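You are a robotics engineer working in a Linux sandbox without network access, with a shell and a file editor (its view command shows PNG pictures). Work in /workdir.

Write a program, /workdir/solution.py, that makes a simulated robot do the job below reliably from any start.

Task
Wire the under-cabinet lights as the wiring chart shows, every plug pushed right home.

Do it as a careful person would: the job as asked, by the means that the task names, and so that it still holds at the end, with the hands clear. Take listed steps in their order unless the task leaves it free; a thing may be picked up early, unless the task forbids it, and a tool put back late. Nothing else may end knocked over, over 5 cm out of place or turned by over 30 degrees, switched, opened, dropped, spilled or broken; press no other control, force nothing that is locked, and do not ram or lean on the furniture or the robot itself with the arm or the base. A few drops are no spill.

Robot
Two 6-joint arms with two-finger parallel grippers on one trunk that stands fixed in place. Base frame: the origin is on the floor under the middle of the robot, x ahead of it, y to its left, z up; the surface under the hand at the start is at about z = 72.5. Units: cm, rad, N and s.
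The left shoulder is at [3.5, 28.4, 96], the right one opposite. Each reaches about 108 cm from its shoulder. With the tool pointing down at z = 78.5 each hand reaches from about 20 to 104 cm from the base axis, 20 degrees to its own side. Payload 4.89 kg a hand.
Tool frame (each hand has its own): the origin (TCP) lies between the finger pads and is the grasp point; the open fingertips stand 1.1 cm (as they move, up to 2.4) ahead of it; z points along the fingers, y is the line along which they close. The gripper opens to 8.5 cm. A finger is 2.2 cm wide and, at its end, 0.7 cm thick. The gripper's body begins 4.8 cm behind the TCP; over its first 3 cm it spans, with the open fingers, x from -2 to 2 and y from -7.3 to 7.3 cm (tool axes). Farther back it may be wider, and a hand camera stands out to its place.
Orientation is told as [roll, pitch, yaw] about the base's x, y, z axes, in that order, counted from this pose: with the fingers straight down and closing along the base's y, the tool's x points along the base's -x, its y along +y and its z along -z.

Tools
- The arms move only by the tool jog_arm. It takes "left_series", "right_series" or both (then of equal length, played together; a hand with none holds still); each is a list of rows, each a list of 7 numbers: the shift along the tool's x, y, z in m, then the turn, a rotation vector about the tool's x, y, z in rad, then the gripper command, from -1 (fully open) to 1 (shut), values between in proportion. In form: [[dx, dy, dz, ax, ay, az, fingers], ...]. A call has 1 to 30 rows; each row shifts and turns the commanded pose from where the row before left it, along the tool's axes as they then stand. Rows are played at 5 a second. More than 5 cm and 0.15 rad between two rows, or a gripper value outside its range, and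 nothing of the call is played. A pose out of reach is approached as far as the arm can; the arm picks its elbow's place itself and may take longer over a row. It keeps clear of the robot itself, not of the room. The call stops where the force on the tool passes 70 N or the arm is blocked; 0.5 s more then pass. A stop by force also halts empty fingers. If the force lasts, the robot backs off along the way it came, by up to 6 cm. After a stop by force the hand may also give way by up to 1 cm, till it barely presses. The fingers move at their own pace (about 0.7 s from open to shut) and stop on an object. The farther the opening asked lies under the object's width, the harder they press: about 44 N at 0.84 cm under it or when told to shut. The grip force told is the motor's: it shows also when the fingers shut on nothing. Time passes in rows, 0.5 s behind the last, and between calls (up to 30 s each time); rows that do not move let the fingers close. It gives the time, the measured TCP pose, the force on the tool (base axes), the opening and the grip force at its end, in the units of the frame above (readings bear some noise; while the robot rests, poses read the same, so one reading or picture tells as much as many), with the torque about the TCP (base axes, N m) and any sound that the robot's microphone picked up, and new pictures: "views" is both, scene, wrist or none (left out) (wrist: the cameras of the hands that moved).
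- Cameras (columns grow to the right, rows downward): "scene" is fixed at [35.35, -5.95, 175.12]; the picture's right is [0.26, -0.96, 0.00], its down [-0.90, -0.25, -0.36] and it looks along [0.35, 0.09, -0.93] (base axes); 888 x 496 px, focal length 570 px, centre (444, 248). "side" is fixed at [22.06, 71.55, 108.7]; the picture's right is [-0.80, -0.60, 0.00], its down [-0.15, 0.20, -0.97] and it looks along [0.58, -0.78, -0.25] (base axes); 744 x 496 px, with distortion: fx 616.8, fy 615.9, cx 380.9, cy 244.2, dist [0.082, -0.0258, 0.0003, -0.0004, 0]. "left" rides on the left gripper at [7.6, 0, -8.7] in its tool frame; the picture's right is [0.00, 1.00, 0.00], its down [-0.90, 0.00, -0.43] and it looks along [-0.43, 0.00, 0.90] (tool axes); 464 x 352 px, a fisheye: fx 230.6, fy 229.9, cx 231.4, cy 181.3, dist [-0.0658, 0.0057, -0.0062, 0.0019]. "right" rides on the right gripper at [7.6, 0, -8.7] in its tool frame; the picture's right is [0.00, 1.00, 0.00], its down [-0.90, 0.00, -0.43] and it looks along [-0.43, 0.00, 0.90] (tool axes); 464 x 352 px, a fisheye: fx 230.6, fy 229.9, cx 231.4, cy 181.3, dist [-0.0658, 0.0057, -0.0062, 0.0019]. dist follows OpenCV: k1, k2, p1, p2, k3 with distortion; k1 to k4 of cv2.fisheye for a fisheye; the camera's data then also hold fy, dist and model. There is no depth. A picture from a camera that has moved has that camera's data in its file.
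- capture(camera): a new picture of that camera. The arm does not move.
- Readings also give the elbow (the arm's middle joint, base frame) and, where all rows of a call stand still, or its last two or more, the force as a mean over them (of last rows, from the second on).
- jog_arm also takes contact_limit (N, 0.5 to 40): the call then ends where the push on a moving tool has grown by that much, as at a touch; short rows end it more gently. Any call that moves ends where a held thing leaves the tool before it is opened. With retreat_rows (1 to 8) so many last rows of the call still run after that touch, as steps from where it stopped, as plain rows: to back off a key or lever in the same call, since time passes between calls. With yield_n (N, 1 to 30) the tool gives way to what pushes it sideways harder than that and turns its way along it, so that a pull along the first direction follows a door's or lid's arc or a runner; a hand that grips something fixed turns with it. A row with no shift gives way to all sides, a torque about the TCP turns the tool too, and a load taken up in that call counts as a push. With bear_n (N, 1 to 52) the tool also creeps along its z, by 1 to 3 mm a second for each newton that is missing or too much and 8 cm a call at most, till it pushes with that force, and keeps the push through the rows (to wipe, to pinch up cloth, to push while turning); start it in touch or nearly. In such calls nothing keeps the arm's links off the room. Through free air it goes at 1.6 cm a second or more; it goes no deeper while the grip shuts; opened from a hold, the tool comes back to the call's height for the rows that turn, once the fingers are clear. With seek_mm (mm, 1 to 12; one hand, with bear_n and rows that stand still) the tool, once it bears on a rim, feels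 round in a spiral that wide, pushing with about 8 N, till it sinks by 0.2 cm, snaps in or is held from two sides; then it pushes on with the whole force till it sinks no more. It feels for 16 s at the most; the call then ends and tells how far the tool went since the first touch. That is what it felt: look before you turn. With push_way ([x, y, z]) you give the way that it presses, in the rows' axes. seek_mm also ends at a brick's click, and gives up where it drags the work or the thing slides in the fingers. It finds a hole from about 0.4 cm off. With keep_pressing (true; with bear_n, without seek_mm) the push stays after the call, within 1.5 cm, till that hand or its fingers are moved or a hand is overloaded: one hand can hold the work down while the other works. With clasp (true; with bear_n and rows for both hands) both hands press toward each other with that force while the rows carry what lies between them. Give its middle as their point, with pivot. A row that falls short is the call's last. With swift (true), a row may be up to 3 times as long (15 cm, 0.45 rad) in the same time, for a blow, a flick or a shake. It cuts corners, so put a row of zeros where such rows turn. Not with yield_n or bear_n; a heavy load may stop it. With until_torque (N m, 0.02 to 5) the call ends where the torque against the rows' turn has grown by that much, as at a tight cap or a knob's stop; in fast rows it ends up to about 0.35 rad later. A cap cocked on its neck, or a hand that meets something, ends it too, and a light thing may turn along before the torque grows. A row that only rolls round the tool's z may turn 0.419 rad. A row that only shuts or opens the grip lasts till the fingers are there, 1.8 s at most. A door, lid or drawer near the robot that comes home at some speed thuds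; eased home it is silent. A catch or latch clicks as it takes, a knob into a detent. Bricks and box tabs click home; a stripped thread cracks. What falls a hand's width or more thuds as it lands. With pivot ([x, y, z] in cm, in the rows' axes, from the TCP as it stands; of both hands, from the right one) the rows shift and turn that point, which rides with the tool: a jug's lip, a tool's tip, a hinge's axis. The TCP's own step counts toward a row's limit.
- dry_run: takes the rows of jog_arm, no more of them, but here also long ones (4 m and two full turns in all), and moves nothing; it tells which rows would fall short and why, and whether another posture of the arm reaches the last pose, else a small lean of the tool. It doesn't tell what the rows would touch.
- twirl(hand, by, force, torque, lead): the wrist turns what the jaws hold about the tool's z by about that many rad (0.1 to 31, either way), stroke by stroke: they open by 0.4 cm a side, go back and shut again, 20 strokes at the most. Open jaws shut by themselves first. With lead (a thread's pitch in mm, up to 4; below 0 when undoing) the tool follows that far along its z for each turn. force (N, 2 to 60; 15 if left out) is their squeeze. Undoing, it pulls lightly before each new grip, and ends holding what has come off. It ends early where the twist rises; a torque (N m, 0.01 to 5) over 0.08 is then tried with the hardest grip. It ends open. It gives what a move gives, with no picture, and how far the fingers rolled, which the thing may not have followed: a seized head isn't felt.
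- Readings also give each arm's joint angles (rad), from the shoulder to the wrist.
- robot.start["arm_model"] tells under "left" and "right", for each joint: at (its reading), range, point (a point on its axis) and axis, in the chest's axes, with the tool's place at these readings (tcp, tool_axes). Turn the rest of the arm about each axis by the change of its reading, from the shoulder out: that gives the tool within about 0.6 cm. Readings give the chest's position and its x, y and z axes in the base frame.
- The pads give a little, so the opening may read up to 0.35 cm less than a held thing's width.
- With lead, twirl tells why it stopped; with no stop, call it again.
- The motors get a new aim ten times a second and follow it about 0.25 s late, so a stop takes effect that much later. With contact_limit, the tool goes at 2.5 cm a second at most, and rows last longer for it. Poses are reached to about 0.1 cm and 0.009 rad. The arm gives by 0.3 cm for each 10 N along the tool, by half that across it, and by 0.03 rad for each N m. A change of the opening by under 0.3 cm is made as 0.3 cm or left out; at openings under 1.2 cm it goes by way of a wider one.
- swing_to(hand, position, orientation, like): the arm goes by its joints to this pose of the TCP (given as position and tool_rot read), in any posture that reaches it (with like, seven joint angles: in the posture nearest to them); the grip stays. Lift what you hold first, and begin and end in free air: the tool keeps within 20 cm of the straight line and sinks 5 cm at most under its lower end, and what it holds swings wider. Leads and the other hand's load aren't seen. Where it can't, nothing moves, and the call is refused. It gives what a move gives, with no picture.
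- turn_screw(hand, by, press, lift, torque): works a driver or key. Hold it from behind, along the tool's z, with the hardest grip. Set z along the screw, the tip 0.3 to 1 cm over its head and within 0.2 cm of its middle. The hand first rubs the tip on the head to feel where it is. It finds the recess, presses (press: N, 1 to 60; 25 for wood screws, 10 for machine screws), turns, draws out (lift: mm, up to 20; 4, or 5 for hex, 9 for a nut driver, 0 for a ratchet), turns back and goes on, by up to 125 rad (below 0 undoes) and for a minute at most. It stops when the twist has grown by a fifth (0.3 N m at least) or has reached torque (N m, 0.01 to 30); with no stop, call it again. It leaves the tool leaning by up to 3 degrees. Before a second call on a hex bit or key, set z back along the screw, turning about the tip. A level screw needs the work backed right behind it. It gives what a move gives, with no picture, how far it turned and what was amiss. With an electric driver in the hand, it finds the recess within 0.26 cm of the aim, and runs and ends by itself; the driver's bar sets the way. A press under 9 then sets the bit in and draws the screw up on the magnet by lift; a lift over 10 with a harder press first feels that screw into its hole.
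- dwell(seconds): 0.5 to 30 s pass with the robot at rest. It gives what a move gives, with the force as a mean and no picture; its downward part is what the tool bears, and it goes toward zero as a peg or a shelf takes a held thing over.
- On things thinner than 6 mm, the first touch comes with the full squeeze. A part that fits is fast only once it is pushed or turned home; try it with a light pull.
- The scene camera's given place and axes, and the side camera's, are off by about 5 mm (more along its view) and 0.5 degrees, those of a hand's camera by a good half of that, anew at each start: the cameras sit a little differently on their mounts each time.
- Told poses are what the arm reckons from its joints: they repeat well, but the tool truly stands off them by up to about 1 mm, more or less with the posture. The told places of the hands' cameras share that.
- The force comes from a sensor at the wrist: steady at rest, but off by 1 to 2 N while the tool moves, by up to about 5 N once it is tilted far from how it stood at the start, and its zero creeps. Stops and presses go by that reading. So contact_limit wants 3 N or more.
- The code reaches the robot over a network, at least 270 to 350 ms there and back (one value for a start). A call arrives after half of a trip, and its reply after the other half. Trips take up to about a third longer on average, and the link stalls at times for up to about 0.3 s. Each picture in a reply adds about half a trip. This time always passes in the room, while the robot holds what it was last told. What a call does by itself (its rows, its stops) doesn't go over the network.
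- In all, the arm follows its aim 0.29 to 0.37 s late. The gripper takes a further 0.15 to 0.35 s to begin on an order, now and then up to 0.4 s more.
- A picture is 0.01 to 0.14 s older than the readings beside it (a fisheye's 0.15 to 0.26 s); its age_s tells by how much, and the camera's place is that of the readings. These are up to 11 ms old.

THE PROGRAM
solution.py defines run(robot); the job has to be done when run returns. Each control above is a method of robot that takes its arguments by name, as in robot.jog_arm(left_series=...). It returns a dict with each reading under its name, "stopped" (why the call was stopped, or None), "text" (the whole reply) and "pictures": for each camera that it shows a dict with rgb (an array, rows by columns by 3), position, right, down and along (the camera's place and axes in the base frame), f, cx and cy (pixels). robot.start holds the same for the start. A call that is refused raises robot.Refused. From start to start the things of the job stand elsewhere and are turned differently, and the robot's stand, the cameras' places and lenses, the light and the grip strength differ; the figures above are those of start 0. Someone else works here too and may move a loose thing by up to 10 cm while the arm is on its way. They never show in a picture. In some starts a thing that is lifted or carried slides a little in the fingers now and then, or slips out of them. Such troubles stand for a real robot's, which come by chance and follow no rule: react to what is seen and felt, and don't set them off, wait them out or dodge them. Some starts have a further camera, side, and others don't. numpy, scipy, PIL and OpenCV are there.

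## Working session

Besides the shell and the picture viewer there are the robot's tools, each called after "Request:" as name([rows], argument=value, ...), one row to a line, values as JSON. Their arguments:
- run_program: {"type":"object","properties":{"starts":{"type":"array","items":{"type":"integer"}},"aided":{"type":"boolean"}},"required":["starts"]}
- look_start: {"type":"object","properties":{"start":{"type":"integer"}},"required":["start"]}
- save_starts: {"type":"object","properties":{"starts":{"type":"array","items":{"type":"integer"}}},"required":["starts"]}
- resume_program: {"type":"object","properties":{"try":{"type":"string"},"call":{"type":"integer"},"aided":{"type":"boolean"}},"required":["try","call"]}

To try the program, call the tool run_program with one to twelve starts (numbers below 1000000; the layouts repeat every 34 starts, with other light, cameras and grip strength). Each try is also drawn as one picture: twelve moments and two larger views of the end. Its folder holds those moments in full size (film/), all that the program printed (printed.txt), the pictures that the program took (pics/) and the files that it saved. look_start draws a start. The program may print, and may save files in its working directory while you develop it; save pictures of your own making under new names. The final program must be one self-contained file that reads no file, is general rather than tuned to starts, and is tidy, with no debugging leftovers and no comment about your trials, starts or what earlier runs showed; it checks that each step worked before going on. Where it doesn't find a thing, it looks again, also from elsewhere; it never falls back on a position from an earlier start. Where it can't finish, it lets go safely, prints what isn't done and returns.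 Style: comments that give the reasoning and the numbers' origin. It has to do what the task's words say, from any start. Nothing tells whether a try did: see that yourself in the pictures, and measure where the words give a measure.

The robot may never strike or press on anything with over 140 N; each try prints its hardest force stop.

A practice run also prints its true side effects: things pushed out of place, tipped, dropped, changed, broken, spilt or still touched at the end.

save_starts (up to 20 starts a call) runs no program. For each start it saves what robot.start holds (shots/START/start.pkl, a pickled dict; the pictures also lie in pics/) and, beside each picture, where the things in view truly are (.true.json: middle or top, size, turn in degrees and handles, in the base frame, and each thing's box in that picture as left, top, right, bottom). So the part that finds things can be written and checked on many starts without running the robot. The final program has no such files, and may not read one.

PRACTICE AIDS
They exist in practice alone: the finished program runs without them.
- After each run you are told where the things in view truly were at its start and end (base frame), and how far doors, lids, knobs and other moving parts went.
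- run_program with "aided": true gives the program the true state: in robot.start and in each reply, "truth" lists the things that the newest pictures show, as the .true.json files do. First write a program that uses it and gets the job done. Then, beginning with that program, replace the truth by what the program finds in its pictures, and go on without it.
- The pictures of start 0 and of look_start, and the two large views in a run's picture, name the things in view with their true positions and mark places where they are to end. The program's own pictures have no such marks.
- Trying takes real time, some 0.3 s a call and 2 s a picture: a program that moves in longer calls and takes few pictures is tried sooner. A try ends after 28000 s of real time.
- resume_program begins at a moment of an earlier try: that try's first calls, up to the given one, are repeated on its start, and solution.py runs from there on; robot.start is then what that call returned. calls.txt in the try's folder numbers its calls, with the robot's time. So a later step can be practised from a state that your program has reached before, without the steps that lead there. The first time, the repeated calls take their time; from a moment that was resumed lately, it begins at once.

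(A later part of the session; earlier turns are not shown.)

```bash
cd /workdir && cat devlib.py | head -50; head -c 5000 runs/005_start2/printed.txt; echo; echo ------; head -c 2500 runs/006_start2/printed.txt; echo -----; head -c 2500 runs/007_start2/printed.txt
```

```text
import numpy as np, cv2, pickle, time
from scipy.spatial.transform import Rotation as Rot
R0 = np.diag([-1.0, 1.0, -1.0])
def rot(roll=0, pitch=0, yaw=0): return Rot.from_euler('xyz', [roll, pitch, yaw]).as_matrix() @ R0
class Dev:
    def __init__(s, robot):
        s.r = robot; s.last = dict(robot.start); s.grip = {'left': -1, 'right': -1}; s.log = []
    def note(s, rep, tag=''):
        s.last.update(rep); s.log.append((tag, {k: v for k, v in rep.items()})); return rep
    def pose(s, h): return np.array(s.last[h + '_position'], float), rot(*s.last[h + '_tool_rot'])
    def rows(s, h, pts, step=4.0, turn=0.12, g=None):
        p, R = s.pose(h); out = []
        if g is not None: s.grip[h] = g
        for q, Q in pts:
            q = np.array(q, float); w = Rot.from_matrix(R.T @ Q).as_rotvec()
            n = max(1, int(np.ceil(max(np.linalg.norm(q - p) / step, np.linalg.norm(w) / turn))))
            for i in range(n):
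                out.append([*(R.T @ (q - p) / n / 100), *(w / n), s.grip[h]]); R = R @ Rot.from_rotvec(w / n).as_matrix()
            p = q
        return [[float(v) for v in r] for r in out]
    def go(s, h, p, R=None, g=None, step=4.0, tag='', **kw):
        R = rot() if R is None else R
        rows = s.rows(h, [(p, R)], step=step, g=g)
        while rows:
            rep = s.note(s.r.jog_arm(**{h + '_series': rows[:30]}, **kw), tag); rows = rows[30:]
            if rep['stopped']: print('stopped', rep['stopped']); break
        return rep
    def still(s, h, n=3, g=None, tag='', **kw):
        if g is not None: s.grip[h] = g
        return s.note(s.r.jog_arm(**{h + '_series': [[0, 0, 0, 0, 0, 0, s.grip[h]]] * n}, **kw), tag)
    def cap(s, c, tag=''):
        rep = s.r.capture(camera=c); d = dict(s.last); d.update(rep); s.log.append((tag or 'cap', d)); return rep
    def show(s, h, tag=''):
        L = s.last; print(tag, 't', L['t'], L[h + '_position'], L[h + '_tool_rot'], 'F', L[h + '_force'], 'T', L[h + '_torque'], 'gap', L[h + '_finger_gap'], L[h + '_grasp_force'], L.get('stopped'))
    def dump(s): pickle.dump(s.log, open('log.pkl', 'wb'))
[([72.1, -0.2, 73.1], -4.0, 90), ([71.4, -10.2, 73.1], -4.0, 90), ([70.8, -16.0, 73.1], 14.0, 90), ([73.3, -25.6, 73.1], 14.0, 90), ([73.4, -19.7, 73.1], 1.0, 90), ([71.8, -30.1, 73.1], 3.0, 90)]
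stopped stopped in row 6 (right hand): the force on the tool changed by as much as was asked; the commanded pose now lies on the row's line, as far along as the tool got
touch t 8.4 [71.12, -30.16, 75.02] [0.0, -0.215, 0.054] F [-0.2, 0.5, 1.0] T [-0.05, -0.01, -0.01] gap 2.6 0.0 stopped in row 6 (right hand): the force on the tool changed by as much as was asked; the commanded pose now lies on the row's line, as far along as the tool got
nominal [ 71.11903268 -30.13568798  74.85782054]
grip t 11.8 [71.1, -30.15, 75.12] [0.001, -0.223, 0.045] F [-0.4, 0.5, 0.4] T [-0.08, -0.04, -0.02] gap 1.24 31.4 None
up t 13.8 [71.21, -30.17, 79.12] [0.002, -0.216, 0.054] F [-0.4, 1.0, -0.3] T [-0.15, -0.07, -0.03] gap 1.24 32.2 None
 t 15.3 [71.11, -30.15, 84.07] [0.002, -0.215, 0.054] F [-0.4, 0.8, -0.1] T [-0.11, -0.05, -0.07] gap 1.24 32.0 None
 t 17.6 [71.18, -30.06, 91.18] [0.002, -0.215, 0.054] F [0.5, 1.1, 0.1] T [-0.15, 0.08, -0.02] gap 1.24 31.6 None
 t 19.8 [71.21, -30.12, 99.19] [0.002, -0.216, 0.054] F [-0.2, 0.4, 0.2] T [-0.07, -0.03, -0.02] gap 1.24 31.7 None
pre t 27.2 [79.54, -40.41, 77.74] [-0.003, -0.225, 0.0] F [-0.3, 0.8, 0.5] T [-0.13, -0.02, -0.02] gap 1.24 32.1 None
in t 33.4 [81.16, -40.39, 77.7] [0.002, -0.206, 0.005] F [-21.6, -1.4, 2.8] T [-0.17, 0.13, -0.02] gap 1.24 31.5 None
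snap
[([72.1, -0.2, 73.1], -4.0, 90), ([71.4, -10.2, 73.1], -4.0, 90), ([70.8, -16.0, 73.1], 14.0, 90), ([73.3, -25.6, 73.1], 14.0, 90), ([74.0, -20.1, 73.1], 35.0, 90), ([81.7, -40.5, 75.7], 0.0, 90)]
stopped stopped in row 4 (right hand): the force on the tool changed by as much as was asked; the commanded pose now lies on the row's line, as far along as the tool got
touch t 50.4 [73.41, -20.54, 75.02] [0.002, -0.223, 0.613] F [-0.7, -0.4, 0.9] T [0.04, -0.07, 0.0] gap 2.6 0.0 stopped in row 4 (right hand): the force on the tool changed by as much as was asked; the commanded pose now lies on the row's line, as far along as the tool got
nominal [ 73.44141871 -20.49112283  74.85782054]
grip t 53.7 [73.39, -20.43, 75.14] [-0.007, -0.22, 0.606] F [-0.1, -0.2, 1.0] T [0.02, -0.02, 0.0] gap 1.24 31.6 None
up t 55.7 [73.52, -20.54, 79.11] [0.003, -0.216, 0.611] F [-1.0, 0.1, -0.2] T [0.0, -0.16, -0.03] gap 1.24 32.0 None
pre t 60.1 [79.59, -11.02, 77.72] [0.002, -0.216, -0.003] F [-0.2, 0.6, 0.0] T [-0.1, -0.05, 0.0] gap 1.24 31.4 None
in t 66.1 [81.38, -11.02, 77.95] [0.0, -0.206, 0.003] F [-19.1, -0.6, 7.5] T [-0.18, 0.42, -0.11] gap 1.24 31.7 None
snap
[([72.1, -0.2, 73.1], -4.0, 90), ([71.4, -10.2, 73.1], -4.0, 90), ([70.8, -16.0, 73.1], 14.0, 90), ([73.3, -25.6, 73.1], 14.0, 90), ([81.7, -11.1, 75.7], 0.0, 91), ([81.7, -40.5, 75.7], -1.0, 90)]
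stopped stopped in row 5 (right hand): the force on the tool changed by as much as was asked; the commanded pose now lies on the row's line, as far along as the tool got
touch t 82.9 [72.63, -25.8, 75.01] [0.0, -0.222, 0.241] F [-0.5, 0.5, 0.5] T [-0.09, -0.07, -0.03] gap 2.64 0.1 stopped in row 5 (right hand): the force on the tool changed by as much as was asked; the commanded pose now lies on the row's line, as far along as the tool got
nominal [ 72.63835356 -25.76496699  74.85782054]
grip t 86.3 [72.63, -25.84, 75.12] [0.0, -0.222, 0.25] F [0.2, 0.3, 0.2] T [-0.05, 0.03, -0.01] gap 1.24 31.9 None
up t 88.3 [72.67, -25.71, 79.12] [0.0, -0.221, 0.241] F [0.0, 0.5, -0.6] T [-0.07, -0.04, -0.04] gap 1.24 31.6 None
pre t 92.3 [79.55, -30.95, 77.69] [0.004, -0.222, -0.005] F [0.3, 0.7, 0.7] T [-0.12, 0.03, -0.03] gap 1.24 31.6 None
in t 98.6 [80.95, -30.87, 77.74] [-0.005, -0.194, -0.005] F [-25.8, -0.3, 4.4] T [-0.12, 0.58, -0.03] gap 1.24 31.4 None
None
[([72.1, -0.2, 73.1], -4.0, 90), ([71.4, -10.2, 73.1], -4.0, 90), ([71.0, -15.8, 73.1], 27.0, 90), ([81.3, -31.0, 75.5], -1.0, 94), ([81.7, -11.1, 75.7], 0.0, 90), ([81.7, -40.5, 75.7], -1.0, 90)]
stopped stopped in row 5 (right hand): the force on the tool changed by as much as was asked; the commanded pose now lies on the row's line, as far along as the tool got
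touch t 117.7 [70.33, -16.08, 75.03] [-0.004, -0.216, 0.476] F [0.0, -0.4, 0.4] T [0.06, 0.01, 0.01] gap 2.6 0.0 stopped in row 5 (right hand): the force on the tool changed by as much as was asked; the commanded pose now lies on the row's line, as far along as the tool got
nominal [ 70.39242101 -16.10957696  74.85782054]
grip t 121.0 [70.45, -16.07, 75.15] [0.004, -0.222, 0.466] F [-1.3, -0.3, 0.0] T [0.04, -0.16, -0.02] gap 1.24 32.2 None
up t 122.9 [70.4, -16.2, 79.07] [0.004, -0.22, 0.466] F [0.7, -0.1, -0.3] T [0.0, 0.07, 0.01] gap 1.24 31.6 None
pre t 127.4 [79.58, -7.44, 77.69] [-0.003, -0.223, 0.0] F [-0.8, 0.7, -0.5] T [-0.12, -0.14, -0.02] gap 1.24 31.7 None
in t 133.3 [81.36, -7.41, 77.96] [-0.003, -0.201, 0.003] F [-19.6, -0.8, 6.9] T [-0.09, 0.34, -0.01] gap 1.24 31.
------
-- -0.22 0.1 0.3 [73.3, -25.6, 73.1]
stopped stopped in row 5 (right hand): the force on the tool changed by as much as was asked; the commanded pose now lies on the row's line, as far along as the tool got
grip [72.64, -25.76, 75.12] [0.0, -0.223, 0.248] F [-0.09, 0.31, 0.42] T [-0.07, 0.0, -0.02] 1.24 | [73.3, -25.7, 73.1] 14.0 90 [72.5, 73.8] 
up [72.66, -25.79, 77.72] [0.0, -0.223, 0.248] F [-0.09, 0.31, 0.42] T [-0.02, -0.05, -0.02] 1.24 | [73.4, -25.7, 75.7] 14.0 90 [75.1, 76.4] 
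up [77.64, -28.79, 79.09] [0.0, -0.223, 0.241] F [-0.09, 0.31, 0.42] T [-0.03, -0.07, -0.02] 1.24 | [78.3, -28.7, 77.1] 14.0 90 [76.5, 77.8] 
-- -0.22 0 0.3 [73.4, -25.7, 73.1]
stopped stopped in row 5 (right hand): the force on the tool changed by as much as was asked; the commanded pose now lies on the row's line, as far along as the tool got
grip [72.8, -25.83, 75.08] [-0.003, -0.227, 0.279] F [-0.46, 0.05, 0.96] T [-0.03, -0.04, 0.0] 1.24 | [73.5, -25.7, 73.1] 16.0 90 [72.5, 73.8] 
up [72.74, -25.96, 77.59] [0.0, -0.218, 0.277] F [-0.46, 0.05, 0.96] T [-0.05, -0.06, -0.02] 1.24 | [73.4, -25.8, 75.6] 16.0 90 [74.9, 76.3] 
up [77.72, -28.79, 78.99] [0.0, -0.218, 0.279] F [-0.46, 0.05, 0.96] T [-0.03, -0.16, -0.03] 1.24 | [78.3, -28.7, 77.0] 16.0 90 [76.4, 77.7] 
-- -0.12 0.03 0.3 [73.4, -25.7, 73.1]
stopped stopped in row 6 (right hand): the force on the tool changed by as much as was asked; the commanded pose now lies on the row's line, as far along as the tool got
grip [72.95, -25.89, 75.02] [-0.007, -0.118, 0.316] F [-0.24, 0.22, 1.01] T [-0.01, -0.1, 0.01] 1.24 | [73.5, -25.8, 73.1] 18.0 90 [72.5, 73.8] 
up [72.87, -25.9, 77.59] [0.004, -0.12, 0.314] F [-0.24, 0.22, 1.01] T [0.04, -0.11, -0.01] 1.24 | [73.4, -25.8, 75.7] 18.0 90 [75.0, 76.3] 
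up [77.91, -28.76, 78.96] [0.004, -0.12, 0.314] F [-0.24, 0.22, 1.01] T [0.03, -0.15, -0.02] 1.24 | [78.4, -28.7, 77.1] 18.0 90 [76.4, 77.7] 
-- 0 0.1 0.3 [73.5, -25.8, 73.1]
stopped stopped in row 8 (right hand): the force on the tool changed by as much as was asked; the commanded pose now lies on the row's line, as far along as the tool got
grip [73.28, -25.96, 74.98] [0.0, -0.005, 0.333] F [-0.07, -0.02, -0.34] T [0.04, 0.02, 0.0] 1.24 | [73.5, -26.0, 73.1] 19.0 90 [72.5, 73.8] 
up [73.15, -25.88, 77.5] [0.002, 0.003, 0.325] F [-0.07, -0.02, -0.34] T [0.0, -0.05, 0.0] 1.24 | [73.4, -25.9, 75.7] 18.0 90 [75.0, 76.3] 
up [78.22, -28.85, 78.96] [-0.009, -0.002, 0.333] F [-0.07, -0.02, -0.34] T [0.01, -0.01, 0.0] 1.24 | [78.5, -28.-----
grip [73.02, -25.69, 75.01] [-0.005, 0.0, 0.248] F [-0.3, 0.0, -0.2] 1.24 31.2 | [73.4, -25.7, 73.1] 14.0 90 
pre [80.23, -30.91, 77.61] [-0.003, -0.002, 0.0] F [-0.2, -0.2, -0.7] 1.24 32.1 | [80.6, -31.0, 75.7] 0.0 90 
0 [80.41, -30.91, 77.57] [-0.002, -0.004, 0.0] F [-0.3, 0.0, -1.6] 1.24 32.3 | [80.8, -31.0, 75.7] 0.0 90 
1 [80.53, -30.9, 77.57] [-0.002, 0.001, 0.0] F [-3.1, 0.1, -2.1] 1.24 31.3 | [80.9, -31.0, 75.7] 0.0 90 
2 [80.64, -30.88, 77.59] [-0.003, 0.003, 0.0] F [-6.2, -0.4, -1.6] 1.24 32.6 | [81.0, -31.0, 75.7] 0.0 90 
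3 [80.77, -30.87, 77.58] [-0.003, 0.003, -0.002] F [-9.3, -0.7, 0.6] 1.24 31.5 | [81.1, -31.0, 75.7] 0.0 90 
4 [80.86, -30.9, 77.6] [-0.004, 0.007, -0.002] F [-12.9, -0.8, 1.1] 1.24 32.0 | [81.2, -31.0, 75.7] 0.0 90 
5 [80.96, -30.89, 77.6] [-0.004, 0.012, -0.002] F [-18.4, -1.4, 2.2] 1.24 32.0 | [81.3, -31.0, 75.7] 0.0 89 
6 [81.22, -30.91, 77.59] [-0.004, 0.009, -0.002] F [-15.2, -2.7, 1.2] 1.24 31.8 | [81.5, -31.0, 75.7] 0.0 89 
7 [81.35, -30.91, 77.59] [-0.004, 0.011, -0.002] F [-15.7, -1.9, 1.6] 1.24 31.6 | [81.7, -31.0, 75.7] 0.0 89 snap
8 [81.4, -30.91, 77.59] [-0.005, 0.014, 0.0] F [-21.9, -2.8, 3.5] 1.24 31.4 | [81.7, -31.0, 75.7] 0.0 89 
9 [81.45, -30.92, 77.55] [-0.003, 0.019, 0.001] F [-26.0, -0.9, 2.3] 1.24 30.8 | [81.7, -31.0, 75.7] 0.0 90 
10 [81.63, -30.9, 77.54] [-0.005, 0.023, 0.002] F [-26.8, -2.8, 2.2] 1.24 31.8 | [81.7, -31.0, 75.7] 0.0 90 
11 [81.78, -30.91, 77.53] [-0.003, 0.025, 0.002] F [-26.7, -1.7, 2.5] 1.24 31.3 | [81.7, -31.0, 75.7] 0.0 90 
deep [81.8, -30.91, 77.07] [0.002, -0.024, 0.004] F [-12.3, -0.6, 7.5] 1.24 32.2 | [81.7, -31.0, 75.7] 0.0 90 
0 [81.8, -30.9, 77.07] [0.002, -0.024, 0.004] F [-16.2, -1.9, 8.9] 1.24 31.8 | [81.7, -31.0, 75.7] 0.0 90 
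1 [81.81, -30.9, 77.07] [0.0, -0.021, 0.003] F [-22.9, -2.4, 10.2] 1.24 32.1 | [81.7, -31.0, 75.7] 0.0 90 
2 [81.81, -30.9, 77.07] [0.0, -0.019, 0.003] F [-26.5, -2.8, 10.7] 1.24 31.6 | [81.7, -31.0, 75.7] 0.0 90 
3 [81.84, -30.9, 77.06] [-0.002, -0.009, 0.003] F [-31.5, -3.0, 12.2] 1.24 31.3 | [81.7, -31.0, 75.7] 0.0 90 
4 [81.84, -30.9, 77.06] [0.0, -0.007, 0.003] F [-34.4, -1.6, 11.1] 1.24 31.8 | [81.7, -31.0, 75.7] 0.0 90 
5 [81.89, -30.91, 77.04] [0.0, 0.0, 0.004] F [-41.3, -1.7, 12.0] 1.24 31.6 | [81.7, -31.0, 75.7] 0.0 90 
6 [81.89, -30.91, 77.04] [0.0, 0.0, 0.004] F [-44.9, -2.8, 12.4] 1.24 31.6 | [81.7, -31.0, 75.7] 0.0 90 
grip [70.7, -15.97, 75.04] [0.002, 0.0, 0.517] F [-0.3, -0.1, -0.3] 1.24 31.6 | [71.0, -15.8, 73.1] 29.0 90 
pre [80.2
```

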